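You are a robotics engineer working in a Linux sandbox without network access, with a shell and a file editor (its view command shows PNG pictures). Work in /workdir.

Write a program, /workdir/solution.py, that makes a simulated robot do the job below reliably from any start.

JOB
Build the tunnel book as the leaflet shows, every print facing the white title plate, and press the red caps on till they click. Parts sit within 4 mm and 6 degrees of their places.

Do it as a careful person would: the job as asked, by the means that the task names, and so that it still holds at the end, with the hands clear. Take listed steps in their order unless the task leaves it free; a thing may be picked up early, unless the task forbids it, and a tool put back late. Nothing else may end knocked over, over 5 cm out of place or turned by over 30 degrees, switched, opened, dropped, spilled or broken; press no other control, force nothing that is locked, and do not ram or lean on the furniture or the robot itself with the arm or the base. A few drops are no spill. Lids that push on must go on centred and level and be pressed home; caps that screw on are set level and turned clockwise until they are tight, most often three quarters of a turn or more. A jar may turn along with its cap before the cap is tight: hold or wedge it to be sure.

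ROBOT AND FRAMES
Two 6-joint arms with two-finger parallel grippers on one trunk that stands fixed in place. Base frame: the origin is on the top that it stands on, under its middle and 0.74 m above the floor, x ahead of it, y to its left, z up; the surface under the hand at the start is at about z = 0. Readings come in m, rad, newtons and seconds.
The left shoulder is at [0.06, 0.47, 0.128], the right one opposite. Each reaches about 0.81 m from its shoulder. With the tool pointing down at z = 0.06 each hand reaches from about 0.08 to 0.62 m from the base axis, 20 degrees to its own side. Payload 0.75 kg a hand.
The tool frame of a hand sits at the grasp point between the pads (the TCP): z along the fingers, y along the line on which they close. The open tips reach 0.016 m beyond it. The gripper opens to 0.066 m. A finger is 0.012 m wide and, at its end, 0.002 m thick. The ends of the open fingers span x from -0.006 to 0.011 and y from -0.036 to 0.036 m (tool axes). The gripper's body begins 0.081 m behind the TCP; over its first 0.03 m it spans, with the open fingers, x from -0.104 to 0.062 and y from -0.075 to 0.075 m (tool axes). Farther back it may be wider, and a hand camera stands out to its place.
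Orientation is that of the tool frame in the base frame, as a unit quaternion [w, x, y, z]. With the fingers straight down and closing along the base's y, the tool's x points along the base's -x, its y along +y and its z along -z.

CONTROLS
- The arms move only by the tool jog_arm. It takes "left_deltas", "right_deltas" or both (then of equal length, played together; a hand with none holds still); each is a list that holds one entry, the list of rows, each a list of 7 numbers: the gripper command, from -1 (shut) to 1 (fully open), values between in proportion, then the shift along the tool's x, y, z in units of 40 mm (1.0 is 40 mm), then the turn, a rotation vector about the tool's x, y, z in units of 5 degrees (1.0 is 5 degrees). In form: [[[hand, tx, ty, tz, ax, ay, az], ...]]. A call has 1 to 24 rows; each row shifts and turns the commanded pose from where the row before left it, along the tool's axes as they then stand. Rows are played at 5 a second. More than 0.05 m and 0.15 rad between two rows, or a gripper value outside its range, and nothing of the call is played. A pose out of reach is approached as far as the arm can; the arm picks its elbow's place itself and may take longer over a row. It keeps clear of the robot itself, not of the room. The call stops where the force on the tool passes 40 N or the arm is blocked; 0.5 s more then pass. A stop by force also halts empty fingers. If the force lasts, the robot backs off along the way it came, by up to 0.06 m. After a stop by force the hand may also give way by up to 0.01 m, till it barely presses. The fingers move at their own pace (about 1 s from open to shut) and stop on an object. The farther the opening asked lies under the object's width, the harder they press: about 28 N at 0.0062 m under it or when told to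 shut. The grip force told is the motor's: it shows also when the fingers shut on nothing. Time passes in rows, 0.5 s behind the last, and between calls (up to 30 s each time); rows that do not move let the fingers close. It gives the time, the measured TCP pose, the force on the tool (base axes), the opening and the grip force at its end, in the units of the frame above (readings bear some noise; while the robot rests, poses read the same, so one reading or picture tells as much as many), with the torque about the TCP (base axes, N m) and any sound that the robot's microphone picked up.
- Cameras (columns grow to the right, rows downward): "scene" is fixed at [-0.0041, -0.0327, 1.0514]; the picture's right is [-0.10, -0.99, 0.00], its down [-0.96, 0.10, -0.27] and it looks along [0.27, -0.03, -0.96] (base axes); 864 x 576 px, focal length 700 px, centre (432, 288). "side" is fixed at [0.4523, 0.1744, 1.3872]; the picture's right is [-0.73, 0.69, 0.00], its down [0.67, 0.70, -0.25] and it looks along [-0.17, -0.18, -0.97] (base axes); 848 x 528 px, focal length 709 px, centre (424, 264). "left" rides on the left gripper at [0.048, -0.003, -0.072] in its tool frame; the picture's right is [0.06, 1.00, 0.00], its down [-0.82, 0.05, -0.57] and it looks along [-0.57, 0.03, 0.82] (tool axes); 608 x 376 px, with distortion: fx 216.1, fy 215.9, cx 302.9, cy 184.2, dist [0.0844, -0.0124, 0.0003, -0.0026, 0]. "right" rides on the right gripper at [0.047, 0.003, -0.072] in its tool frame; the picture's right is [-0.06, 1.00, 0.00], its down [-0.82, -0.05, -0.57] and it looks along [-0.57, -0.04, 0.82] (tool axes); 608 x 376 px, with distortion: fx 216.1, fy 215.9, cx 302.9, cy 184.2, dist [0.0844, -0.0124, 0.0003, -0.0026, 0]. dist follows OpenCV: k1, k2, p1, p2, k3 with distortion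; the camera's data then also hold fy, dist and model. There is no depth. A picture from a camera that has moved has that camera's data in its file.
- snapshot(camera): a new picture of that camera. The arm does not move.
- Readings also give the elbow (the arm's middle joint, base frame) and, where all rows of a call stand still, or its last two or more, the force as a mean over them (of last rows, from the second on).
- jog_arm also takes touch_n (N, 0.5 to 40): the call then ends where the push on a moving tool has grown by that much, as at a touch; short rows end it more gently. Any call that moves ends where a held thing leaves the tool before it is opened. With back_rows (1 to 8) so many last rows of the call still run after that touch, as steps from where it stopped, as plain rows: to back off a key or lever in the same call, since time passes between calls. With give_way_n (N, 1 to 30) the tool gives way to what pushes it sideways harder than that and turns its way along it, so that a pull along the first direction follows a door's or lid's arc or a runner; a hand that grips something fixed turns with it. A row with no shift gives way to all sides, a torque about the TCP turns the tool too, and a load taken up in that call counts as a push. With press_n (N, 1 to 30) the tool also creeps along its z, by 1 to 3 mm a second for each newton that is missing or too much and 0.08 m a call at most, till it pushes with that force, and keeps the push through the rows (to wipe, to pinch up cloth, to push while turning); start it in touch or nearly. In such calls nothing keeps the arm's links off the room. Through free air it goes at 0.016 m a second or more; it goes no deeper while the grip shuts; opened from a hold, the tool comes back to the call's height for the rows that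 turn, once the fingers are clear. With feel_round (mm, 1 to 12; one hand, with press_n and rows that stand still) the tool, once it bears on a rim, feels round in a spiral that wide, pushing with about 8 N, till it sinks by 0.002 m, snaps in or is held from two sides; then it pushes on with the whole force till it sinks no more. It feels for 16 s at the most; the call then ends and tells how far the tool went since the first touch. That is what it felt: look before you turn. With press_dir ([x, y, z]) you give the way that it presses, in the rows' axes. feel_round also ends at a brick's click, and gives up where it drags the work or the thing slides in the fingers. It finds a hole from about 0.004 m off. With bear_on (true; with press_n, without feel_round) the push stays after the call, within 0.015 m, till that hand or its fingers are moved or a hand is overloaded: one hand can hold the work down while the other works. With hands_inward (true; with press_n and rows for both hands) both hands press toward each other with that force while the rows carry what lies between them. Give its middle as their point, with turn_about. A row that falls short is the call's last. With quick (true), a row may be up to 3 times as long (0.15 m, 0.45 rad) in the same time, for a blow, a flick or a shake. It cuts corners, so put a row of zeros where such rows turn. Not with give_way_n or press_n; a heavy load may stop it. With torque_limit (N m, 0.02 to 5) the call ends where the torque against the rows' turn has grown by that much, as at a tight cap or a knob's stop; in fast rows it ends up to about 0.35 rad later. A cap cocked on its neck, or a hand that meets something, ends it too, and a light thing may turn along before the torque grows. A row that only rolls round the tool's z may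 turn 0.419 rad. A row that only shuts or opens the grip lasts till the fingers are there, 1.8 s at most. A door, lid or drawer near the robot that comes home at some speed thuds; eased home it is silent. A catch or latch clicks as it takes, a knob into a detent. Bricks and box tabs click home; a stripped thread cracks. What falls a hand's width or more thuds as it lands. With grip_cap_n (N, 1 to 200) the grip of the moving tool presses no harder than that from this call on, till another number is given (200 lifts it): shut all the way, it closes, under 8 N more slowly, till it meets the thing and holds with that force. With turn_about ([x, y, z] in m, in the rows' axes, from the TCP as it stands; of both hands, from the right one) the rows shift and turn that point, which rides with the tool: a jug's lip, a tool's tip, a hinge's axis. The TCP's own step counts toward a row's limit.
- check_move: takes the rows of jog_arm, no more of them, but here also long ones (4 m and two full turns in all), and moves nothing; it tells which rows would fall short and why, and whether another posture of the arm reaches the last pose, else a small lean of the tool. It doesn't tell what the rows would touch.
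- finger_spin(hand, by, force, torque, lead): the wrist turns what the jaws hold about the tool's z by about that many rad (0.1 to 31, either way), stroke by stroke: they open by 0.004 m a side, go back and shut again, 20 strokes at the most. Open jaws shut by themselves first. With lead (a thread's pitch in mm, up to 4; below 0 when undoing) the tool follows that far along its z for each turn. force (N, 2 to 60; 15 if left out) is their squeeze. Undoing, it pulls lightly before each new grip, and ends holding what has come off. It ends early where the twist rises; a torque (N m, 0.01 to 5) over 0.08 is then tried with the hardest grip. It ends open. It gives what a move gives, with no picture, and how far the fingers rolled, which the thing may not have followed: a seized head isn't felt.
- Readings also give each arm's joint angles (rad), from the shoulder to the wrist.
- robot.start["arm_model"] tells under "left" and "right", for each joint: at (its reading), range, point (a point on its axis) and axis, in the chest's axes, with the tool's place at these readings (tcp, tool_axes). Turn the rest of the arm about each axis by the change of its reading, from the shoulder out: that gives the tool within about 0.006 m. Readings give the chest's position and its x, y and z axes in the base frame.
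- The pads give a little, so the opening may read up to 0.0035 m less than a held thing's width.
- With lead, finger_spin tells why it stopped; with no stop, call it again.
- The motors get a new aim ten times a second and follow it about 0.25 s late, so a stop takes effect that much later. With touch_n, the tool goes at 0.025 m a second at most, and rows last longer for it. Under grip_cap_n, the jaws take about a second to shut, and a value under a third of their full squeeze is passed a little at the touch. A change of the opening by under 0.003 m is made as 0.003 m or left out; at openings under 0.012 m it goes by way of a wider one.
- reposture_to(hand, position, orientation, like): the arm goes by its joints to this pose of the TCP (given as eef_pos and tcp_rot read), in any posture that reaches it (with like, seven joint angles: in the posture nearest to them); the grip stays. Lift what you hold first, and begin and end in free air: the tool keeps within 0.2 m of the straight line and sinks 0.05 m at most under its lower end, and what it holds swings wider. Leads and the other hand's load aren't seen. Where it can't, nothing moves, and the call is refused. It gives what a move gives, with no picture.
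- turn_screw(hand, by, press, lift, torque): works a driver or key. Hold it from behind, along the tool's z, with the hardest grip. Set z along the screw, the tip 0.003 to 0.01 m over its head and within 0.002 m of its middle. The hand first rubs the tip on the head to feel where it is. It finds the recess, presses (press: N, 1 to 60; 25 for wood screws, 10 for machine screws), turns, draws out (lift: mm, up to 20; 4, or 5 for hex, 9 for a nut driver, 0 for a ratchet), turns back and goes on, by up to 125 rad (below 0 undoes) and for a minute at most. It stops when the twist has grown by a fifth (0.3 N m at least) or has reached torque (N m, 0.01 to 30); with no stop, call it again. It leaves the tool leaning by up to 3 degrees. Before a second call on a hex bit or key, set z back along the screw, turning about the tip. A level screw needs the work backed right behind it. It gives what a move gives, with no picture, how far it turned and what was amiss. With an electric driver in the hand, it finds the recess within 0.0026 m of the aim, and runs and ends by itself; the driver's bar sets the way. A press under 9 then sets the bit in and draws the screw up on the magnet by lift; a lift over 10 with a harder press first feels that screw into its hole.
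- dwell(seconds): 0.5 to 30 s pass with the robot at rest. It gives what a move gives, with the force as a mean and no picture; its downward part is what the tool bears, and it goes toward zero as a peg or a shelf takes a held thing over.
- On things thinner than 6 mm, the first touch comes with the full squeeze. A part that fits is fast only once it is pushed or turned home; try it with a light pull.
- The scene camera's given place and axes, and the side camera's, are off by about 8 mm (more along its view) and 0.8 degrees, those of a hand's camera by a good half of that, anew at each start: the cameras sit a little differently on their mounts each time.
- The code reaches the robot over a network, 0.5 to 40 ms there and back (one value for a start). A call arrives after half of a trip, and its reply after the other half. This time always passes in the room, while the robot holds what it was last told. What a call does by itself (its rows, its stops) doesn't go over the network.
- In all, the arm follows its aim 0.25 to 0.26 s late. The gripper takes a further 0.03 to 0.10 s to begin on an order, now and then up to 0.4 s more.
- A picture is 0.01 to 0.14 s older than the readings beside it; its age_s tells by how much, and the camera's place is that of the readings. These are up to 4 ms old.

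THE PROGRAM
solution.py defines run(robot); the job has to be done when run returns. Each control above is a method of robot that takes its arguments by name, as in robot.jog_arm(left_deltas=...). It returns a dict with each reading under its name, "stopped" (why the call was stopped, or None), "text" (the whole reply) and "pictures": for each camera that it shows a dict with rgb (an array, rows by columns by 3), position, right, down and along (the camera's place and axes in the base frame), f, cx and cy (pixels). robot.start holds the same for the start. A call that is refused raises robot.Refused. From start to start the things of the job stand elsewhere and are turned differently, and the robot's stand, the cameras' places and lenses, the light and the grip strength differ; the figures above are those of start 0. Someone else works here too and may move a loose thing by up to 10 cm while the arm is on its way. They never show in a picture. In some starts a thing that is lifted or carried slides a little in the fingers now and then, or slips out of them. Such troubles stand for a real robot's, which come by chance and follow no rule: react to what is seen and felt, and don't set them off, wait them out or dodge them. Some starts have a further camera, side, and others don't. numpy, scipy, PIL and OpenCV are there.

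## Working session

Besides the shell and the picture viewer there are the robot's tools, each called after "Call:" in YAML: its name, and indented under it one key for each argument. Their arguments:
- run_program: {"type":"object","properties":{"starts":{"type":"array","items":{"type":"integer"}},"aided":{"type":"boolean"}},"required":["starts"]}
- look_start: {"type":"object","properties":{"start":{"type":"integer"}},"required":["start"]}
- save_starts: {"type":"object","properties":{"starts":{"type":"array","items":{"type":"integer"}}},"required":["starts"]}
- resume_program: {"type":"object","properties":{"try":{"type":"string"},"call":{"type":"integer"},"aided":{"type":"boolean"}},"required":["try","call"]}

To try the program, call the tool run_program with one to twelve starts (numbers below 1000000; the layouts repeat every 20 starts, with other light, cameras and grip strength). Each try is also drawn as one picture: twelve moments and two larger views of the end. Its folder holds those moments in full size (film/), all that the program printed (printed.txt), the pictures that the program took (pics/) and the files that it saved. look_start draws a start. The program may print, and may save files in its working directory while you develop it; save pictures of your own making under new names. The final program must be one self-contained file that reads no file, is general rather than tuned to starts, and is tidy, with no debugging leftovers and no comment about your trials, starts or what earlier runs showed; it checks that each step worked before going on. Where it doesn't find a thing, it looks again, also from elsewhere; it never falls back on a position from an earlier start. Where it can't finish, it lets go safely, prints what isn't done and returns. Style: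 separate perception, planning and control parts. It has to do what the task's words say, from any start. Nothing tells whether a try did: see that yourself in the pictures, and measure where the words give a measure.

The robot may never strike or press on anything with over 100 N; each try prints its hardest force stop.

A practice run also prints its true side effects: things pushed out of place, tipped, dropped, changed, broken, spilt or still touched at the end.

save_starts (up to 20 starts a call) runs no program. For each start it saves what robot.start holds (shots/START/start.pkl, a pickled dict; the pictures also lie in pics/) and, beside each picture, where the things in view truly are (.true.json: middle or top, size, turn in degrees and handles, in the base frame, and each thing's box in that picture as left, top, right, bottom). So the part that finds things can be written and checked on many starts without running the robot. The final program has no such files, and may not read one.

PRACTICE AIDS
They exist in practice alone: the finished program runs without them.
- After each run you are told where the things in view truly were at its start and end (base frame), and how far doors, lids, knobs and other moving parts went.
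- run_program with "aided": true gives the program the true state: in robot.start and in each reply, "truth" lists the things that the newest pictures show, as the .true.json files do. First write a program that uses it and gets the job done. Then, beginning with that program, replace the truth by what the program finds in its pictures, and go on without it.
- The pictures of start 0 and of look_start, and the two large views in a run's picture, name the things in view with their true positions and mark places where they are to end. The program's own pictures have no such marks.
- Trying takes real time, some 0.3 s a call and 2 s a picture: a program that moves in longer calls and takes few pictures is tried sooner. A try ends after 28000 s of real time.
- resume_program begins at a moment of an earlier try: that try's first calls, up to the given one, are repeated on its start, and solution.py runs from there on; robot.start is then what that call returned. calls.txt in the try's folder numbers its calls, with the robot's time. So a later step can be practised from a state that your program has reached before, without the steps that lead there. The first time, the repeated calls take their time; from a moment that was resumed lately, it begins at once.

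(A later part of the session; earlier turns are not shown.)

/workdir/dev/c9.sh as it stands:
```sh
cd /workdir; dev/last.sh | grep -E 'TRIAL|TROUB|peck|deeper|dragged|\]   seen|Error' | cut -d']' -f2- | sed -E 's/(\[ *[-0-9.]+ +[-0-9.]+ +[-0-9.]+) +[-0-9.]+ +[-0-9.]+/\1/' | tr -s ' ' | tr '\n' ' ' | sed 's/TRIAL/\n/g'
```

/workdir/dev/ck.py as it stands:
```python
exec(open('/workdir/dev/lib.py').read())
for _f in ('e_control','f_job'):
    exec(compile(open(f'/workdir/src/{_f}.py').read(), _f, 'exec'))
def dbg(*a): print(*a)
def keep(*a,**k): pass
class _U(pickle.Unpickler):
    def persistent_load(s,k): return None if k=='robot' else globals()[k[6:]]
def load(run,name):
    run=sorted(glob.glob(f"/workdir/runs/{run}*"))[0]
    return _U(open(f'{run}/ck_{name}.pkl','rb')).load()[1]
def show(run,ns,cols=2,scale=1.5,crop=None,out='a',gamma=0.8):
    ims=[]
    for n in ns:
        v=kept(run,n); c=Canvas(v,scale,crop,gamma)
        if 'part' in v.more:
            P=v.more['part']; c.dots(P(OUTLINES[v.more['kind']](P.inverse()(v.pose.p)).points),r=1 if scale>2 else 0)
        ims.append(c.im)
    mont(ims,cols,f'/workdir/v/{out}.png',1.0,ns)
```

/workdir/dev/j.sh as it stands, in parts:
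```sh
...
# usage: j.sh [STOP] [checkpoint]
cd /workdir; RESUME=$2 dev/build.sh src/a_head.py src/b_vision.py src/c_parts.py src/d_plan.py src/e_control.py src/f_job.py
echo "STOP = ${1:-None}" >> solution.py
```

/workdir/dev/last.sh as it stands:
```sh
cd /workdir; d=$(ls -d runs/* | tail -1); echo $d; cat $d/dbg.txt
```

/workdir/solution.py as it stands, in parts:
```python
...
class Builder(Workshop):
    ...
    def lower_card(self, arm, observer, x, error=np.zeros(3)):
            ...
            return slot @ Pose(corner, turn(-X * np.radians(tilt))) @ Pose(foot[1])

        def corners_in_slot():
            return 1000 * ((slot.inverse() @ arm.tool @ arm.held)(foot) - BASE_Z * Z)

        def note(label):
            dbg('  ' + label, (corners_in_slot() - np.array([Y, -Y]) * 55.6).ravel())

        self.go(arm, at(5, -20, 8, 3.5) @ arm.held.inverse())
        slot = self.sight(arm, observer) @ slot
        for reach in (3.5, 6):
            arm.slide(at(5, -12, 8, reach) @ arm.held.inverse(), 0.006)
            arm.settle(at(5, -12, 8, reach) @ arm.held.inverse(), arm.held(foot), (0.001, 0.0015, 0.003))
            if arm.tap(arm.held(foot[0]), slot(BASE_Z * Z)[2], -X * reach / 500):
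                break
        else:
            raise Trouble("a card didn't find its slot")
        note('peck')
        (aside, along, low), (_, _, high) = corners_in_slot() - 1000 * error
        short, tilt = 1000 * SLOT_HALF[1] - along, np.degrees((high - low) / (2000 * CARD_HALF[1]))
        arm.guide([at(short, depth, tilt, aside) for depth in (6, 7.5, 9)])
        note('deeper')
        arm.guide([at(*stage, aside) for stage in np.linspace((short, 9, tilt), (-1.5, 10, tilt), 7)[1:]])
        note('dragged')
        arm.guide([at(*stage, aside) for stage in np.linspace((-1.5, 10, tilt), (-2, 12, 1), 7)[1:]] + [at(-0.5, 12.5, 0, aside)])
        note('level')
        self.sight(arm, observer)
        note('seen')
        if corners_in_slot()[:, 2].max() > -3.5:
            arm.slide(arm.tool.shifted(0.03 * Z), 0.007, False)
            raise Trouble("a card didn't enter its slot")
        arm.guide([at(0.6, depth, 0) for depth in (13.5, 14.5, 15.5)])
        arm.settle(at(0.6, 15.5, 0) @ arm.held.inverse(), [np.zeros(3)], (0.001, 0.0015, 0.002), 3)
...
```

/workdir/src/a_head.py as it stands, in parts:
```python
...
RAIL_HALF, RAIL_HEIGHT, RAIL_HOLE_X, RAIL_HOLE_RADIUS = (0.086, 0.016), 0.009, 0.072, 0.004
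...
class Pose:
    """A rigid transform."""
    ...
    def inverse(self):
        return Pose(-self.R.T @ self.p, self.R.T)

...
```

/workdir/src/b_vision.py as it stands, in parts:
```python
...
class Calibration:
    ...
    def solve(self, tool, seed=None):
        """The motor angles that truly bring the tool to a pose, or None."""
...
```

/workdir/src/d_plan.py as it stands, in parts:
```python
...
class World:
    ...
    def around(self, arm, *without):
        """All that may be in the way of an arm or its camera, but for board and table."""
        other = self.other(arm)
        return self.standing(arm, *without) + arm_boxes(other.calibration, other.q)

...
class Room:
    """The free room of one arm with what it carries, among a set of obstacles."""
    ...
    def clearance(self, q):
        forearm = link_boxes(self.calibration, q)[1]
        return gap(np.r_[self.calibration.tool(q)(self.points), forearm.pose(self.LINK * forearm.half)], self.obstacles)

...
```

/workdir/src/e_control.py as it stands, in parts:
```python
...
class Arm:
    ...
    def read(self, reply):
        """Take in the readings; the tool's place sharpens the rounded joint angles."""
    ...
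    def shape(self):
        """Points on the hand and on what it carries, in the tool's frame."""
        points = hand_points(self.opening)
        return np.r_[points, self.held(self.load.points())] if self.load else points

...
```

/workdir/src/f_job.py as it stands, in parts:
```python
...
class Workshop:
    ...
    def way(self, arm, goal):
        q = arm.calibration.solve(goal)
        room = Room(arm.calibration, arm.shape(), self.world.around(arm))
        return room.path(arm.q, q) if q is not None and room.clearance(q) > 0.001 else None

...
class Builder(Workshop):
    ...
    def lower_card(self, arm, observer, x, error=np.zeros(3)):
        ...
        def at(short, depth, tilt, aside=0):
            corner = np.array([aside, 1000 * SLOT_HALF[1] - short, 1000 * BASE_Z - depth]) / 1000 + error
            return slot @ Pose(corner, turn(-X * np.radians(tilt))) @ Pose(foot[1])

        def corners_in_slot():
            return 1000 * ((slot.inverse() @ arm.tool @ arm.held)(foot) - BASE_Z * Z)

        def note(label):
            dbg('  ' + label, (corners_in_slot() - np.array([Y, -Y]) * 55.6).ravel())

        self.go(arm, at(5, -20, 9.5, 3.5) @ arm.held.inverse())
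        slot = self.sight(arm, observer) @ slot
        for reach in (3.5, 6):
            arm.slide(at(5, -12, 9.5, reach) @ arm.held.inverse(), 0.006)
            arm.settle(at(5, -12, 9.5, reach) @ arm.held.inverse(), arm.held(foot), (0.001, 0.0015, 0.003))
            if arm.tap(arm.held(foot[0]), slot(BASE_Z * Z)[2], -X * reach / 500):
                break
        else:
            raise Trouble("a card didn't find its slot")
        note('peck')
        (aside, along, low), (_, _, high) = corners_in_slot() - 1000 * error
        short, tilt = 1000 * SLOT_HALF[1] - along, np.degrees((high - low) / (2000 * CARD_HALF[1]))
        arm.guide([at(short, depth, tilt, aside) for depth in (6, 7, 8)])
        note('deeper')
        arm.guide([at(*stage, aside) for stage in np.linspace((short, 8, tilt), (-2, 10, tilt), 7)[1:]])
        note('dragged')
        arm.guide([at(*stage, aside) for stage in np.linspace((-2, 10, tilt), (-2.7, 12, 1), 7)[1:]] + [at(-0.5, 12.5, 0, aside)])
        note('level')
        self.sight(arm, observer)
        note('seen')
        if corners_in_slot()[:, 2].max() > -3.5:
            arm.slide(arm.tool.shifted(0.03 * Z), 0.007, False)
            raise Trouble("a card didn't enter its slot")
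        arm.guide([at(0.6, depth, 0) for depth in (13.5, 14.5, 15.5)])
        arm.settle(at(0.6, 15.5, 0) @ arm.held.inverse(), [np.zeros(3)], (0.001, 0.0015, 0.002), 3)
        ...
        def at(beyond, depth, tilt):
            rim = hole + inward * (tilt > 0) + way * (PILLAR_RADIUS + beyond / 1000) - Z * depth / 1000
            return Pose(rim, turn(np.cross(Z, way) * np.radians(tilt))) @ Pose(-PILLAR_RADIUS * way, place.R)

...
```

Call:
resume_program:
  try: "runs/028_start2"
  call: 61

```text
start 2: the program ran to its end; ended at 288 s after 165 calls; force stops 0; side effects: tunnel card orange is still touched; picture: runs/034_start2/film.png
truly, at the start (base frame, m): black scene card middle [0.325, 0.15, 0.071], turned -90.0 degrees; green scene card middle [0.445, 0.15, 0.071], turned -90.0 degrees; teal scene card middle [0.245, 0.15, 0.071], turned -90.0 degrees; blue scene card middle [0.365, 0.15, 0.071], turned -90.0 degrees; purple scene card middle [0.285, 0.15, 0.071], turned -90.0 degrees; orange scene card middle [0.405, 0.15, 0.071], turned -90.0 degrees; pillar middle [0.255, -0.23, 0.08], turned 90.0 degrees; pillar middle [0.315, -0.23, 0.08], turned 90.0 degrees; pillar middle [0.375, -0.23, 0.08], turned 90.0 degrees; pillar middle [0.435, -0.23, 0.08], turned 90.0 degrees; top rail middle [0.335, -0.352, 0.023], turned -90.0 degrees; top rail middle [0.431, -0.44, 0.023], turned 92.0 degrees; red end cap middle [0.16, -0.287, 0.009], turned -162.0 degrees; red end cap middle [0.206, -0.324, 0.027], turned 175.0 degrees; red end cap middle [0.478, -0.213, 0.027], turned -116.0 degrees; red end cap middle [0.512, -0.277, 0.027], turned -179.0 degrees
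truly, at the end (base frame, m): black scene card middle [0.325, 0.15, 0.071], turned -90.0 degrees; green scene card middle [0.445, 0.15, 0.071], turned -90.0 degrees; teal scene card middle [0.245, 0.15, 0.071], turned -90.0 degrees; blue scene card middle [0.365, 0.15, 0.071], turned -90.0 degrees; purple scene card middle [0.285, 0.15, 0.071], turned -90.0 degrees; orange scene card middle [0.39, -0.078, 0.107], turned -90.0 degrees; pillar middle [0.255, -0.23, 0.08], turned 90.0 degrees; pillar middle [0.315, -0.23, 0.08], turned 90.0 degrees; pillar middle [0.375, -0.23, 0.08], turned 90.0 degrees; pillar middle [0.435, -0.23, 0.08], turned 90.0 degrees; top rail middle [0.335, -0.352, 0.023], turned -90.0 degrees; top rail middle [0.431, -0.44, 0.023], turned 92.0 degrees; red end cap middle [0.16, -0.287, 0.009], turned -162.0 degrees; red end cap middle [0.206, -0.324, 0.027], turned 175.0 degrees; red end cap middle [0.478, -0.213, 0.027], turned -116.0 degrees; red end cap middle [0.512, -0.277, 0.027], turned -179.0 degrees
```

```bash
cd /workdir && dev/c9.sh
```

```text
 
 (0, 0)  peck [ 0.1 -3.8 -6.4 6.7]  deeper [ -0.2 -4.4 -13.4 -0.8]  dragged [ -0.5 -0. -11.3 1.9]  seen [ 0.1 0.3 -13.6 -12.9]  
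 (2, 1.5)  peck [-0.2 -4.5 -7. 5.9]  deeper [ 0.5 -4.8 -14.4 -1.7]  dragged [-1.3 -1.4 -8.6 5.1]  seen [-0.2 0.6 -9.3 -8.1]  
 (-2, -1.5)  peck [ 0.2 -4.6 -3.3 10.2]  deeper [ -0.1 -4.3 -13.8 -0.9]  dragged [-0.1 -0.8 -8.9 4.7]  seen [ 0. -0.8 -11. -11. ]  
 (1, -1)  peck [ 0.1 -8.2 -4.5 8.7]  deeper [ -0.3 -10.6 -11.7 1.5]  dragged [ -0.7 -1.7 -11. 2.4]  seen [ -0.6 -1.2 -11.4 -11. ]  
 (-1, 1)  peck [-0.2 -2.2 -5.7 7.6]  deeper [ -0.8 -1.4 -16.9 -4.5]  dragged [-0.9 -0.5 -9.5 4.6]  seen [ -0.2 1. -12. -10.2]  
 (2.5, 0)  peck [-0.2 -4.5 -6.5 6.3]  deeper [ -0.5 -5.5 -12.5 0.3]  dragged [-0.7 -1. -8.2 4.8]  seen [ -0.9 -0.5 -10.2 -8.8]  
 (-2.5, 0)  peck [ 0.6 -3.7 -3.3 9.9]  deeper [ -0.5 -3. -12.4 0.4]  dragged [ 0. -0.3 -7.9 6.2]  seen [ 0.1 0.5 -12. -10.8]  
 (0, 2)  peck [-0. -1.7 -5.7 7.2]  deeper [ -0.5 -2.1 -10.8 2.2]  dragged [-1.2 0.7 -8.2 5.1]  seen [ -0.4 0.1 -11.5 -7.9]  
 (0, -2)  peck [ 1.3 -5.1 -5.4 7.5]  deeper [ 0.5 -7.5 -12.4 0.8]  dragged [ 1.3 -2.2 -10.8 1.8]  seen [ 0.6 -0.9 -4.3 -3. ]  TROUBLE a card didn't enter its slot  
 (0, 0)  peck [ 0.3 -2.9 -5.1 7.5]  deeper [ -0.5 -3.5 -12.1 -0. ]  dragged [-1.1 -0.8 -9.5 3.5]  seen [ -0.3 -0.2 -12.5 -11.7] 
```

```bash
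cd /workdir && python3 - <<'E'
p='src/f_job.py'; s=open(p).read()
s=s.replace("at(5, -20, 8, 3.5)","at(5, -20, 9.5, 3.5)").replace("at(5, -12, 8, reach)","at(5, -12, 9.5, reach)").replace("(6, 7.5, 9)])","(6, 7, 8)])")
s=s.replace("np.linspace((short, 9, tilt), (-1.5, 10, tilt), 7)","np.linspace((short, 8, tilt), (-2, 10, tilt), 7)").replace("np.linspace((-1.5, 10, tilt), (-2, 12, 1), 7)","np.linspace((-2, 10, tilt), (-2.7, 12, 1), 7)")
open(p,'w').write(s)
E
for s in 2 3 7; do grep -B4 -m1 "no way" runs/028_start$s/dbg.txt | cut -c1-140; done; grep -B5 -m1 "blocked" runs/028_start4/dbg.txt | cut -c1-330
cat > dev/t_way.py <<'E'
exec(open('/workdir/dev/ck.py').read())
for run,ck in (('028_start2','t440'),('028_start3','t398'),('028_start5','t420'),('028_start8','t428')):
    B=load(run,ck); T=B.carrying; arm,place=T.arm,T.place
    print(run,arm.side,'ease %.2f'%T.ease,'lean',np.degrees(np.arccos(-T.grasp.R[2,2])).round(),place.p,place.R[0,0],'q',arm.calibration.solve(place@T.grasp))
    for hole in place(np.array([-X,X])*RAIL_HOLE_X):
        offset=np.array((0.02,0.032*np.sign(place.R[1,1]*place.p[1]),-0.03))
        g=Pose(hole+Z*0.017-place.R@offset,place.R)@arm.held.inverse(); q=arm.calibration.solve(g)
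        room=Room(arm.calibration,arm.shape(),B.world.around(arm))
        print('   ',g.p,q,None if q is None else (round(room.clearance(q),4),round(room.clearance(arm.q),4),bool(B.way(arm,g))))
E
python3 dev/t_way.py
```

```text
[436 620s]     settled 0 [0.7 0.1 0.5]
[437 621s]     settled 0 [-0.1  0.1  0.8]
[438 622s]   gripped 30.80
[440 624s]   go right [ 96.1 -38.4 196.3] None
[440 624s] TROUBLE the right arm has no way there
[394 564s]     settled 0 [ 1.3 -0.8  1.5]
[395 566s]     settled 0 [-0.9  0.3 -0.2]
[396 567s]   gripped 30.90
[398 569s]   go left [ 95.2  33.8 194.1] None
[398 569s] TROUBLE the left arm has no way there
[111 193s]     settled 0 [-0.  1. -0.]
[112 194s]   gripped 16.80
[114 196s]   go left [-186.1 -145.4   59.3] 24
[117 203s]   in hand 23 29 [ -0.3   3.2   0.3 146.8  28.2  -0.5] at [-186.  -145.2   38.6]
[117 203s] TROUBLE the left arm has no way there
[70 122s]   before rail 55 66 [-1.   0.1 -0.5  0.  -0.5 -3.6]
[73 124s]     settled 2 [-0.5  0.2 -0.9]
[74 126s]     settled 0 [-0.5 -0.   0.1]
[75 127s]   gripped 30.90
[77 129s]   go right [-185.    63.    60.5] 53
[79 134s] TROUBLE the right arm stopped: stopped in row 17 (right hand): the arm was blocked (upper arm on something outside); the commanded pose is now the measured one
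028_start2 right ease 0.96 lean 15.0 [ 0.   -0.07  0.13] -1.0 q [0.73 0.36 1.36 0.28 1.63 0.71]
    [ 0.09 -0.04  0.2 ] None None
    [-0.05 -0.04  0.2 ] [0.86 0.3  1.28 0.31 1.73 0.86] (np.float64(0.0307), np.float64(0.0346), True)
028_start3 left ease 1.00 lean 15.0 [0.   0.07 0.13] -1.0 q [0.89 0.57 1.03 0.09 1.73 0.9 ]
    [0.09 0.04 0.19] None None
    [-0.05  0.04  0.19] [1.01 0.55 0.91 0.12 1.84 1.05] (np.float64(0.0314), np.float64(0.0238), True)
028_start5 left ease 1.00 lean 15.0 [0.   0.07 0.13] -1.0 q [0.85 0.52 1.11 0.24 1.65 0.91]
    [0.1  0.04 0.2 ] None None
    [-0.05  0.04  0.2 ] [0.97 0.5  0.99 0.26 1.76 1.06] (np.float64(0.0315), np.float64(0.0307), True)
028_start8 left ease 1.00 lean 15.0 [0.   0.07 0.13] -1.0 q [0.85 0.51 1.12 0.25 1.64 0.86]
    [0.1  0.04 0.2 ] None None
    [-0.05  0.04  0.2 ] [0.97 0.48 1.   0.28 1.75 1.01] (np.float64(0.0315), np.float64(0.0316), True)
```

View /workdir/runs/028_start4/film.png

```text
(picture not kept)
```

```bash
cd /workdir && wc -l src/*.py && cat src/a_head.py src/b_vision.py
```

```text
  173 src/a_head.py
  425 src/b_vision.py
  261 src/c_parts.py
  377 src/d_plan.py
  200 src/e_control.py
  552 src/f_job.py
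 1988 total
"""Builds the tunnel book: six cards, four pillars, two rails and four caps.

All work is done in the kit frame: its origin lies on the table under the middle of the
slotted base, x points from the title plate to the back, y to the left and z up. Each arm
calibrates its joints and its hand camera against the kit and is steered in that frame.

Parts: geometry, perception, planning, control, and the job itself.
"""
from collections import namedtuple

import cv2
import numpy as np
from scipy.optimize import linear_sum_assignment
from scipy.spatial.transform import Rotation

# ======================================================================================
# Geometry: the kit's dimensions (m), rigid transforms and the arm's chain
# ======================================================================================

BOARD = ((-0.140, -0.380, 0.0), (0.190, 0.380, 0.018))
FENCE = ((-0.095, -0.093, 0.018), (0.095, 0.093, 0.0255))
BASE = ((-0.086, -0.084, 0.018), (0.086, 0.084, 0.042))
HOLDER = ((-0.100, -0.165, 0.018), (0.120, -0.135, 0.036))
RACK = ((-0.105, 0.166, 0.018), (0.125, 0.294, 0.034))
PLATE = ((-0.081, -0.030), (-0.065, 0.030))
FLOOR_Z, SEAT_Z, BASE_Z = BOARD[1][2], 0.024, BASE[1][2]
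SLOT_X = 0.055 - 0.022 * np.arange(6)
SLOT_HALF, SLOT_CHAMFER = (0.002, 0.0556), 0.0014
HOLES = [(0.072, 0.068), (-0.072, 0.068), (0.072, -0.068), (-0.072, -0.068)]
HOLE_RADIUS = 0.00705
RACK_X, RACK_Y = -0.09 + 0.04 * np.arange(6), 0.230
HOLDER_X, HOLDER_Y = -0.08 + 0.06 * np.arange(4), -0.150

CARD_HALF, CARD_HEIGHT = (0.0015, 0.055), 0.105
PILLAR_RADIUS, PILLAR_HEIGHT, PIN_RADIUS, PIN_TIP_RADIUS, PIN_TOP = 0.007, 0.106, 0.003, 0.0018, 0.123
RAIL_HALF, RAIL_HEIGHT, RAIL_HOLE_X, RAIL_HOLE_RADIUS = (0.086, 0.016), 0.009, 0.072, 0.004
CAP_RADIUS, CAP_WALL, CAP_HEIGHT, CAP_BORE = 0.0089, 0.0112, 0.017, 0.0033
RAIL_Z = SEAT_Z + PILLAR_HEIGHT
CAP_Z = RAIL_Z + RAIL_HEIGHT

# Each part's own frame has its origin under its middle, and its axes as they lie in the finished book.
BLOCKS = {"card": ((-CARD_HALF[0], -CARD_HALF[1], 0), (*CARD_HALF, CARD_HEIGHT)),
          "pillar": ((-PILLAR_RADIUS, -PILLAR_RADIUS, 0), (PILLAR_RADIUS, PILLAR_RADIUS, PIN_TOP)),
          "rail": ((-RAIL_HALF[0], -RAIL_HALF[1], 0), (*RAIL_HALF, RAIL_HEIGHT)),
          "cap": ((-CAP_RADIUS, -CAP_RADIUS, 0), (CAP_RADIUS, CAP_RADIUS, CAP_HEIGHT))}

# The cards in the leaflet's order, from the back slot to the title plate; colours are relative to the board's grey.
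PRINTS = {"orange": (1.70, 0.94, 0.38), "purple": (0.70, 0.47, 0.84), "blue": (0.60, 0.73, 1.20),
          "teal": (0.45, 0.88, 0.80), "green": (0.65, 0.95, 0.50), "black": (0.45, 0.40, 0.34)}

X, Y, Z = np.eye(3)


def unit(v):
    v = np.asarray(v, float)
    return v / np.maximum(np.linalg.norm(v, axis=-1, keepdims=True), 1e-12)


def turn(vector):
    """Rotation matrix of a rotation vector."""
    return cv2.Rodrigues(np.asarray(vector, float))[0]


def turn_vector(matrix):
    sine = np.array([matrix[2, 1] - matrix[1, 2], matrix[0, 2] - matrix[2, 0], matrix[1, 0] - matrix[0, 1]]) / 2
    cosine = (np.trace(matrix) - 1) / 2
    if cosine < -0.99:
        return Rotation.from_matrix(matrix).as_rotvec()
    return sine / np.sinc(np.arctan2(np.sqrt(sine @ sine), cosine) / np.pi)


def nearest_rotation(matrix):
    u, _, vt = np.linalg.svd(matrix)
    return u @ vt


class Pose:
    """A rigid transform."""

    def __init__(self, p=(0, 0, 0), R=np.eye(3)):
        self.p, self.R = np.array(p, float), np.array(R, float)

    def __matmul__(self, other):
        return Pose(self.p + self.R @ other.p, self.R @ other.R)

    def __call__(self, points):
        return np.asarray(points, float) @ self.R.T + self.p

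    def inverse(self):
        return Pose(-self.R.T @ self.p, self.R.T)

    def shifted(self, shift):
        return Pose(self.p + shift, self.R)

    def nudged(self, step):
        """Shifted by step[:3] and turned about its own origin by step[3:], in outer axes."""
        return Pose(self.p + step[:3], turn(step[3:]) @ self.R)

    def step_to(self, other):
        return np.r_[other.p - self.p, turn_vector(other.R @ self.R.T)]


def leaning(azimuth, lean):
    """Tool axes with the fingers leaning towards an azimuth, the camera on that side (degrees)."""
    return turn(Z * np.radians(azimuth)) @ turn(-Y * np.radians(lean)) @ np.diag([1.0, -1.0, -1.0])


def heading(azimuth):
    return np.array([np.cos(np.radians(azimuth)), np.sin(np.radians(azimuth)), 0.0])


def floor_under(points):
    """The height of board or table under points."""
    points = np.asarray(points, float)[..., :2]
    return FLOOR_Z * ((points > BOARD[0][:2]) & (points < BOARD[1][:2])).all(-1)


class Chain:
    """The arm as its motors tell it, in the robot's base frame."""

    USED = [0, 1, 3, 4, 5, 6]

    def __init__(self, start, side):
        model = start["arm_model"][side]
        chest = Pose(start["chest position"], nearest_rotation(np.array(start["chest axes"]).T))
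        self.zero = np.array(model["at"])[self.USED]
        self.low, self.high = np.array(model["range"])[self.USED].T
        self.points = chest(np.array(model["point"])[self.USED])
        self.axes = unit(np.array(model["axis"])[self.USED] @ chest.R.T)
        self.tool = chest @ Pose(model["tcp"], nearest_rotation(np.array(model["tool_axes"]).T))

    def frames(self, q):
        """The tool's pose, and a point and the axis of each joint."""
        R, t = np.eye(3), np.zeros(3)
        points, axes = np.empty((6, 3)), np.empty((6, 3))
        for j in range(6):
            points[j], axes[j] = R @ self.points[j] + t, R @ self.axes[j]
            R = R @ turn(self.axes[j] * (q[j] - self.zero[j]))
            t = points[j] - R @ self.points[j]
        return Pose(t, R) @ self.tool, points, axes

    def pose(self, q):
        return self.frames(q)[0]

    def jacobian(self, q):
        tool, points, axes = self.frames(q)
        return tool, np.vstack([np.cross(axes, tool.p - points).T, axes.T])

    def usual_posture(self, target):
        """A first guess for a target: elbow up and wrist bent down."""
        q = np.array([self.zero[0], 0.2, 1.3, 0.0, 1.2, 0.0])
        now, wanted = (point - self.points[0] for point in (self.points[4], target((0, 0, -0.2))))
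        q[0] += np.arctan2(np.cross(now, wanted) @ self.axes[0], now[:2] @ wanted[:2])
        roll = self.pose(q).R.T @ target.R
        q[5] = np.arctan2(roll[1, 0] - roll[0, 1], roll[0, 0] + roll[1, 1]) * np.sign(self.axes[5] @ self.tool.R[:, 2])
        return q

    def allows(self, q):
        """Whether a posture keeps away from the joints' ends, a stretched elbow and a straight wrist."""
        return (q > self.low + 0.04).all() and (q < self.high - 0.04).all() and q[2] > 0.3 and q[4] > 0.15

    def solve(self, target, seed):
        """Joint angles near the seed that reach the target, or None."""
        q = np.array(seed, float)
        for _ in range(25):
            tool, jacobian = self.jacobian(q)
            miss = tool.step_to(target)
            if np.abs(miss).max() < 1e-6:
                q[5] = (q[5] + np.pi) % (2 * np.pi) - np.pi
                return q
            step = jacobian.T @ np.linalg.solve(jacobian @ jacobian.T + 1e-5 * np.eye(6), miss)
            q += step * min(1.0, 0.35 / np.abs(step).max())
        return None


# ======================================================================================
# Perception: pictures, outlines, and the fit of one to the other
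# ======================================================================================

WARMTH, BLUE, RED, REDNESS, ANY = range(5)
Outline = namedtuple("Outline", "points tangents sides channels")
Outline.__doc__ = "Points on edges, with the side on which the named colour channel is higher."
Box = namedtuple("Box", "pose half")


def join(outlines):
    return Outline(*(np.concatenate(field) for field in zip(*outlines)))


def placed(outline, pose):
    return Outline(pose(outline.points), outline.tangents @ pose.R.T, outline.sides @ pose.R.T,
                   outline.channels)


def line(a, b, count, side, channel):
    a, b = np.array(a, float), np.array(b, float)
    points = a + np.outer((np.arange(count) + 0.5) / count, b - a)
    return Outline(points, np.tile(unit(b - a), (count, 1)), np.tile(side, (count, 1)).astype(float),
                   np.full(count, channel))


def arc(centre, radius, count, outward, channel, middle=0.0, span=2 * np.pi):
    angles = middle + span * ((np.arange(count) + 0.5) / count - 0.5)
    spokes = np.c_[np.cos(angles), np.sin(angles), np.zeros(count)]
    return Outline(centre + radius * spokes, np.cross(Z, spokes), outward * spokes, np.full(count, channel))


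def rectangle_sides(low, high):
    """The ends and the outward normal of each side of a rectangle."""
    (x0, y0), (x1, y1) = low[:2], high[:2]
    return [((x0, y0), (x0, y1), -X), ((x1, y0), (x1, y1), X),
            ((x0, y0), (x1, y0), -Y), ((x0, y1), (x1, y1), Y)]


def block_outline(block, eye, spacing, channel):
    """The silhouette of a low block against what it stands on."""
    lines = []
    for a, b, normal in rectangle_sides(*block):
        z = block[0][2] if (eye[:2] - a) @ normal[:2] > 0 else block[1][2]
        count = max(4, int(np.linalg.norm(np.subtract(b, a)) / spacing))
        lines.append(line((*a, z), (*b, z), count, -normal, channel))
    return join(lines)


def cylinder_sides(radius, z0, z1, eye, count, channel):
    """The two silhouette lines of a cylinder about the z axis."""
    bearing = np.arctan2(eye[1], eye[0])
    spread = np.arccos(min(1.0, radius / max(np.hypot(eye[0], eye[1]), 1e-9)))
    spokes = [np.array([np.cos(a), np.sin(a), 0]) for a in (bearing - spread, bearing + spread)]
    return join([line(radius * s + Z * z0, radius * s + Z * z1, count, -s, channel) for s in spokes])


def silhouette(solid, eye, count, channel):
    """The outline of a convex solid, given by points on it."""
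    middle = solid.mean(0)
    ahead = unit(middle - eye)
    right = unit(np.cross(ahead, np.eye(3)[np.abs(ahead).argmin()]))
    rays = solid - eye
    flat = rays @ np.c_[right, np.cross(ahead, right)] / (rays @ ahead)[:, None]
    ring = cv2.convexHull(flat.astype(np.float32), returnPoints=False)[:, 0]
    ring = np.r_[ring, ring[0]]
    lengths = np.r_[0, np.cumsum(np.linalg.norm(np.diff(flat[ring], axis=0), axis=1))]
    marks = (np.arange(count) + 0.5) / count * lengths[-1]
    k = np.searchsorted(lengths, marks) - 1
    a, b = solid[ring[k]], solid[ring[k + 1]]
    points = a + (b - a) * ((marks - lengths[k]) / np.diff(lengths)[k])[:, None]
    return Outline(points, unit(b - a), middle - points, np.full(count, channel))


def revolved(profile):
    """Points on a solid of revolution about the z axis, given by radii and heights."""
    return np.concatenate([arc(Z * height, radius, 40, 1, ANY).points for radius, height in profile])


def corners(low, high):
    return np.stack(np.meshgrid(*zip(low, high), indexing="ij"), -1).reshape(-1, 3)


def box_between(low, high):
    return Box(Pose(np.add(low, high) / 2), np.subtract(high, low) / 2)


def moved(pose, box):
    return Box(pose @ box.pose, box.half)


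def hidden(eye, points, boxes):
    """Which points lie behind a box. A box doesn't hide what lies on or in itself."""
    result = np.zeros(len(points), bool)
    for pose, half in boxes:
        origin, ends = (eye - pose.p) @ pose.R, (points - pose.p) @ pose.R
        rays = np.where(np.abs(ends - origin) < 1e-9, 1e-9, ends - origin)
        t0, t1 = (-half - origin) / rays, (half - origin) / rays
        enter, leave = np.minimum(t0, t1).max(1), np.maximum(t0, t1).min(1)
        result |= (enter < leave) & (enter > 0) & (enter < 1) & (np.abs(ends) > half + 0.002).any(1)
    return result


class View:
    """A picture with the pose of its camera."""

    def __init__(self, picture, pose):
        self.pose = pose
        self.rgb = np.asarray(picture["rgb"])
        self.focal = np.array([picture["f"], picture.get("fy", picture["f"])])
        self.centre = np.array([picture["cx"], picture["cy"]])
        self.lens = np.array(picture.get("dist", np.zeros(5)), float)
        self.smooth = cv2.GaussianBlur(self.rgb.astype(np.float32), (0, 0), 0.8)
        self.range = np.zeros(self.rgb.shape[:2], np.float32)
        self.range[4:-4, 4:-4] = 10.0

    def project(self, points):
        local = (np.asarray(points, float) - self.pose.p) @ self.pose.R
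        depth = np.maximum(local[..., 2], 1e-3)
        x, y = local[..., 0] / depth, local[..., 1] / depth
        k1, k2, p1, p2, k3 = self.lens
        r2 = np.minimum(x * x + y * y, 4.0)
        gain = 1 + r2 * (k1 + r2 * (k2 + r2 * k3))
        bent = np.stack([x * gain + 2 * p1 * x * y + p2 * (r2 + 2 * x * x),
                         y * gain + p1 * (r2 + 2 * y * y) + 2 * p2 * x * y], -1)
        return bent * self.focal + self.centre

    def rays(self, pixels):
        pixels = np.asarray(pixels, float)
        matrix = np.array([[self.focal[0], 0, self.centre[0]], [0, self.focal[1], self.centre[1]], [0, 0, 1]])
        flat = cv2.undistortPointsIter(pixels.reshape(-1, 1, 2), matrix, self.lens, None, None, (3, 30, 1e-6))
        flat = flat.reshape(pixels.shape)
        return unit(np.concatenate([flat, np.ones(flat.shape[:-1] + (1,))], -1) @ self.pose.R.T)

    def on_level(self, pixels, z):
        rays = self.rays(pixels)
        return self.pose.p + rays * ((z - self.pose.p[2]) / np.minimum(rays[..., 2], -1e-3))[..., None]

    @staticmethod
    def sample(image, pixels, interpolation=cv2.INTER_LINEAR):
        """The image's values at an array of pixels of any shape."""
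        count = pixels.size // 2
        grid = np.resize(np.clip(pixels, -100, 2000).astype(np.float32), (count // 256 + 1, 256, 2))
        values = cv2.remap(image, grid, None, interpolation).reshape(-1, *image.shape[2:])
        return values[:count].reshape(pixels.shape[:-1] + image.shape[2:])

    def colours(self, points):
        return self.sample(self.smooth, self.project(points))

    def depths(self, points):
        return (points - self.pose.p) @ self.pose.R[:, 2]

    def shows(self, points, pixels):
        depths = self.depths(points)
        return (depths > 0.02) & (depths < self.sample(self.range, pixels, cv2.INTER_NEAREST))

    def sees(self, points, boxes=()):
        return self.shows(points, self.project(points)) & ~hidden(self.pose.p, points, boxes)

    def blank_out(self, solids, margin):
        """Leave out what lies behind these convex sets of points."""
        cover = np.full_like(self.range, 10.0)
        for depth, k in sorted(((float(self.depths(solid).min()), k) for k, solid in enumerate(solids)), reverse=True):
            hull = cv2.convexHull(np.clip(self.project(solids[k]), -3000, 3000).astype(np.int32))
            cv2.fillConvexPoly(cover, hull, depth)
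            cv2.polylines(cover, [hull], True, depth, 2 * margin)
        self.range = np.minimum(self.range, cover)

    def normals(self, outline):
        """Where an outline's points fall in the picture, and the normals to their high side."""
        pixels = self.project(outline.points)
        along = unit(self.project(outline.points + 1e-4 * outline.tangents) - pixels)
        normals = along[..., ::-1] * (-1, 1)
        side = ((self.project(outline.points + 1e-4 * outline.sides) - pixels) * normals).sum(-1)
        return pixels, normals * np.where(side < 0, -1, 1)[..., None]

    @staticmethod
    def strength(change, channels):
        """How well a change of colour across an edge suits the edge's channel."""
        red, green, blue = np.moveaxis(change, -1, 0)
        contrast = np.sqrt((red ** 2 + green ** 2 + blue ** 2) / 3 + (red - blue) ** 2 + (red - green) ** 2)
        return np.choose(channels, [red - blue, blue, red, red - green, contrast])

    def support(self, outline, shifts, rotations, width):
        """How well the picture bears out an outline at each of many poses, from -1 to 1."""
        points, tangents, sides = (np.einsum("nij,pj->npi", rotations, field) for field in outline[:3])
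        points = points + shifts[:, None]
        pixels, normals = self.normals(Outline(points, tangents, sides, None))
        change = self.sample(self.smooth, pixels + width * normals) - self.sample(self.smooth, pixels - width * normals)
        strength = self.strength(change, outline.channels)
        return (strength / (np.abs(strength) + 25) * self.shows(points, pixels)).mean(1)

    def edge_profiles(self, outline, reach):
        """The strength of the expected edge across each outline point, at half-pixel steps."""
        pixels, normals = self.normals(outline)
        offsets = np.arange(-reach - 1, reach + 1.01, 0.5)
        across = pixels[:, None] + offsets[None, :, None] * normals[:, None]
        along = np.c_[-normals[:, 1], normals[:, 0]][:, None]
        colours = np.mean([self.sample(self.smooth, across + s * along, cv2.INTER_CUBIC) for s in (-0.8, 0, 0.8)], 0)
        return pixels, normals, offsets[1:-1], self.strength(colours[:, 2:] - colours[:, :-2], outline.channels[:, None])

    def match(self, outline, reach, boxes=()):
        """The outline points that have an edge within reach: points, edge pixels, normals, number tried."""
        shown = self.sees(outline.points, boxes)
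        outline = Outline(*(field[shown] for field in outline))
        if not shown.any():
            return outline.points, np.zeros((0, 2)), np.zeros((0, 2)), 0
        pixels, normals, offsets, strength = self.edge_profiles(outline, reach)
        before, here, after = strength[:, :-2], strength[:, 1:-1], strength[:, 2:]
        peaks = np.where((here >= before) & (here > after), here, 0)
        rows = np.arange(len(peaks))
        best = np.argmax(peaks * np.exp(-0.5 * (offsets[1:-1] / reach) ** 2), 1)
        a, b, c = before[rows, best], here[rows, best], after[rows, best]
        shift = offsets[1:-1][best] + 0.25 * (a - c) / np.minimum(a - 2 * b + c, -1e-6)
        found = peaks[rows, best] > 3.0
        return outline.points[found], (pixels + shift[:, None] * normals)[found], normals[found], len(rows)

    def misfit(self, points, edges, normals, pivot):
        """How far the edges lie from the points (px), and how a nudge of the points moves them."""
        pixels = self.project(points)
        slope = np.stack([((self.project(points + 1e-5 * axis) - pixels) * normals).sum(1) / 1e-5
                          for axis in np.eye(3)], 1)
        return ((edges - pixels) * normals).sum(1), np.c_[slope, np.cross(points - pivot, slope)]


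Fit = namedtuple("Fit", "pose information agreeing tried")
EDGE_NOISE = 0.6


def edge_equations(misses, slopes, reach):
    weights = 1 / (1 + (misses / (0.22 * reach)) ** 2) / EDGE_NOISE ** 2
    return slopes.T @ (slopes * weights[:, None]), slopes.T @ (weights * misses)


def fit_camera(view, outline_from, boxes, prior, reaches):
    """Move a view's camera so that a known outline lies on the picture's edges."""
    start = view.pose
    for reach in reaches:
        points, edges, normals, tried = view.match(outline_from(view.pose.p), reach, boxes)
        for _ in range(3):
            misses, slopes = view.misfit(points, edges, normals, view.pose.p)
            information, pull = edge_equations(misses, -slopes, reach)
            view.pose = view.pose.nudged(np.linalg.solve(information + prior, pull + prior @ view.pose.step_to(start)))
    return Fit(view.pose, information, int((np.abs(misses) < 0.8).sum()), tried)


def fit_thing(views, outline_from, start, boxes, prior, reaches, pivot=None):
    """Move a thing so that its outline lies on the edges of one or more pictures.

    The prior tells how far the thing may shift and turn about the pivot, a point of the kit frame.
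    """
    first = pose = Pose(start.p if pivot is None else pivot)
    thing = first.inverse() @ start
    for reach in reaches:
        matches = [view.match(placed(outline_from((pose @ thing).inverse()(view.pose.p)), pose @ thing), reach, boxes)
                   for view in views]
        own = [pose.inverse()(match[0]) for match in matches]
        for _ in range(3):
            terms = [view.misfit(pose(points), match[1], match[2], pose.p)
                     for view, points, match in zip(views, own, matches)]
            misses, slopes = (np.concatenate(field) for field in zip(*terms))
            information, pull = edge_equations(misses, slopes, reach)
            pose = pose.nudged(np.linalg.solve(information + prior, pull + prior @ pose.step_to(first)))
    return Fit(pose @ thing, information, int((np.abs(misses) < 0.8).sum()), sum(match[3] for match in matches))


def search_thing(views, outline_from, start, frame, steps, count=3, width=1.5):
    """The best of many poses of a thing, each a step of shifts along and turns about a frame's axes."""
    turns = Rotation.from_rotvec(steps[:, 3:] @ frame.R.T).as_matrix()
    shifts, rotations = frame.p + steps[:, :3] @ frame.R.T + turns @ (start.p - frame.p), turns @ start.R
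    scores = np.zeros(len(steps))
    for view in views:
        outline = outline_from(start.inverse()(view.pose.p))
        for part in np.array_split(np.arange(len(steps)), len(steps) // 2000 + 1):
            scores[part] += view.support(outline, shifts[part], rotations[part], width)
    return [Pose(shifts[k], rotations[k]) for k in np.argsort(-scores)[:count]]


def sweep(reaches, paces):
    """A grid of steps that go so far either way in each of the six coordinates."""
    axes = [np.arange(-count, count + 1) * pace for pace, count in zip(paces, np.round(np.divide(reaches, paces)))]
    return np.stack(np.meshgrid(*axes, indexing="ij"), -1).reshape(-1, 6)


def level_sweep(reach, pace):
    return sweep((reach, reach, 0, 0, 0, 0), [pace] * 6)


def scatter(spreads, count):
    """Random steps with these spreads in the six coordinates."""
    return np.random.default_rng(0).normal(size=(count, 6)) * spreads


def trust(shifts, turns, axes=np.eye(3)):
    """The information matrix of a pose known to within these shifts and turns along the given axes."""
    frame = np.kron(np.eye(2), axes)
    return frame @ np.diag(1 / np.r_[np.broadcast_to(shifts, 3), np.broadcast_to(turns, 3)] ** 2) @ frame.T


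# --------------------------------------------------------------------------------------
# The kit's fixtures, and the calibration of an arm against them
# --------------------------------------------------------------------------------------

def fixture_outline(eye, slots=(), holes=HOLES):
    """The edges of base, holder, rack and board as seen from a place, with the empty slots and holes."""
    parts = [block_outline(HOLDER, eye, 0.015, WARMTH), block_outline(RACK, eye, 0.015, WARMTH)]
    parts += [arc(np.r_[hole, BASE_Z], HOLE_RADIUS, 14, 1, WARMTH) for hole in holes]
    parts += [line((*a, BASE_Z), (*b, BASE_Z), 5, -normal, BLUE) for a, b, normal in rectangle_sides(*PLATE)]
    parts += [line((*a, FLOOR_Z), (*b, FLOOR_Z), 30, normal, ANY) for a, b, normal in rectangle_sides(*BOARD)]
    for rim, top in zip(rectangle_sides(*FENCE), rectangle_sides(*BASE)):
        slopes = [((a - eye[:2]) @ normal[:2]) / (eye[2] - z) for (a, _, normal), z in ((rim, FENCE[1][2]), (top, BASE_Z))]
        (a, b, normal), z = (rim, FLOOR_Z) if slopes[0] < 0 else (rim, FENCE[1][2]) if slopes[0] > slopes[1] else (top, BASE_Z)
        parts.append(line((*a, z), (*b, z), 14, -normal, WARMTH))
    for x in slots:
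        for s in (-1, 1):
            lip = np.array([x + s * SLOT_HALF[0], 0, BASE_Z - SLOT_CHAMFER])
            parts.append(line(lip - 0.052 * Y, lip + 0.052 * Y, 8, s * X, WARMTH))
    return join(parts)


def search_kit(view):
    """Where the kit stands in the frame of a view that looks down on it, to a few millimetres."""
    cell, size = 0.003, 360
    axis = (np.arange(size) - size // 2) * cell
    middle = view.on_level(view.centre, 0.033)
    grid = np.stack(np.broadcast_arrays(middle[0] + axis[:, None], middle[1] + axis[None], 0.033), -1)
    pixels = view.project(grid)
    colours = view.sample(view.smooth, pixels)
    shown = cv2.erode(view.shows(grid, pixels).astype(np.uint8), np.ones((5, 5), np.uint8))
    warmth = cv2.GaussianBlur((colours[..., 0] - colours[..., 2]) / (colours.sum(-1) + 60), (0, 0), 1.3)
    slope = np.stack(np.gradient(warmth), -1) * shown[..., None]
    slope = (slope / (np.linalg.norm(slope, axis=-1, keepdims=True) + 0.012)).astype(np.float32)
    outline = join([block_outline(block, Z, 0.004, WARMTH) for block in (FENCE, HOLDER, RACK)]
                   + [arc(np.r_[hole, 0], HOLE_RADIUS, 14, 1, WARMTH) for hole in HOLES])
    half, best = 120, (-1.0, None)
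    for yaw in np.radians(np.arange(-24, 24.1, 2)):
        for scale in (0.95, 1.0, 1.05):
            turned = placed(outline, Pose(R=turn(Z * yaw)))
            cells = np.round(turned.points[:, :2] * scale / cell).astype(int) + half
            stencil = np.zeros((2 * half + 1, 2 * half + 1, 2), np.float32)
            stencil[cells[:, 0], cells[:, 1]] = turned.sides[:, :2]
            score = cv2.matchTemplate(slope, stencil, cv2.TM_CCORR)
            i, j = np.unravel_index(score.argmax(), score.shape)
            if score[i, j] > best[0]:
                best = score[i, j], Pose(grid[i + half, j + half] * (1, 1, 0), turn(Z * yaw))
    return best[1]


class Calibration:
    """Where an arm's tool and camera truly are in the kit frame, given its motors' readings.

    The unknowns are the kit's place and turn, the joints' offsets, the sag of shoulder and
    elbow, and the error of the camera's mount.
    """

    KIT, OFFSETS, SAG, MOUNT = slice(0, 6), slice(6, 12), slice(12, 14), slice(14, 20)
    SPREAD = np.r_[0.04, 0.04, 0.002, 0.002, 0.002, 0.05, 0.001, [0.03] * 5, 0.004, 0.004, [0.006] * 3, [0.008] * 3]
    UNMODELLED = np.diag(np.r_[[0.0003] * 3, [0.0015] * 3] ** 2)

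    def __init__(self, chain, mount):
        self.chain, self.mount = chain, mount
        self.restart(Pose())

    def restart(self, kit):
        self.expected = np.zeros(20)
        self.expected[self.KIT] = Pose().step_to(kit)
        self.expected[self.SAG] = -0.002, 0.010
        self.values = self.expected.copy()
        self.covariance = np.diag(self.SPREAD ** 2)
        self.sightings = []

    def bend(self, q, values):
        """How far the links stand from the motors' angles."""
        bend = values[self.OFFSETS].copy()
        bend[1:3] += values[self.SAG] * (np.sin(q[1] + 0.2), np.sin(q[1] + q[2]))
        return bend

    def kit(self):
        return Pose().nudged(self.values[self.KIT])

    def tool(self, q, values=None):
        values = self.values if values is None else values
        return Pose().nudged(values[self.KIT]).inverse() @ self.chain.pose(q + self.bend(q, values))

    def camera(self, q, values=None):
        values = self.values if values is None else values
        return self.tool(q, values) @ self.mount.nudged(values[self.MOUNT])

    def solve(self, tool, seed=None):
        """The motor angles that truly bring the tool to a pose, or None."""
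        target = self.kit() @ tool
        seed = self.chain.usual_posture(target) if seed is None else seed
        links = self.chain.solve(target, seed + self.bend(seed, self.values))
        if links is None:
            return None
        q = links - self.bend(links - self.bend(links, self.values), self.values)
        return q if self.chain.allows(q) else None

    def slopes(self, q):
        camera = self.camera(q)
        return np.stack([camera.step_to(self.camera(q, self.values + 1e-4 * e)) / 1e-4 for e in np.eye(20)], 1)

    def camera_doubt(self, q):
        """The covariance of the camera's predicted pose."""
        slopes = self.slopes(q)
        return slopes @ self.covariance @ slopes.T + self.UNMODELLED

    def add(self, q, fit):
        """Take in a camera pose that was measured against the kit."""
        doubt = np.linalg.inv(fit.information + trust(0.05, 0.2)) + self.UNMODELLED
        self.sightings.append((q, fit.pose, np.linalg.inv(doubt), self.slopes(q)))
        if len(self.sightings) < 8:
            self.sightings = [(q, pose, weight, self.slopes(q)) for q, pose, weight, _ in self.sightings]
        for _ in range(2):
            information = np.diag(1 / self.SPREAD ** 2)
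            pull = information @ (self.expected - self.values)
            for q, pose, weight, slopes in self.sightings:
                miss = self.camera(q).step_to(pose)
                weight = weight / (1 + miss @ weight @ miss / 25) if len(self.sightings) > 4 else weight
                information += slopes.T @ weight @ slopes
                pull += slopes.T @ weight @ miss
            self.covariance = np.linalg.inv(information)
            self.values = self.values + self.covariance @ pull
```

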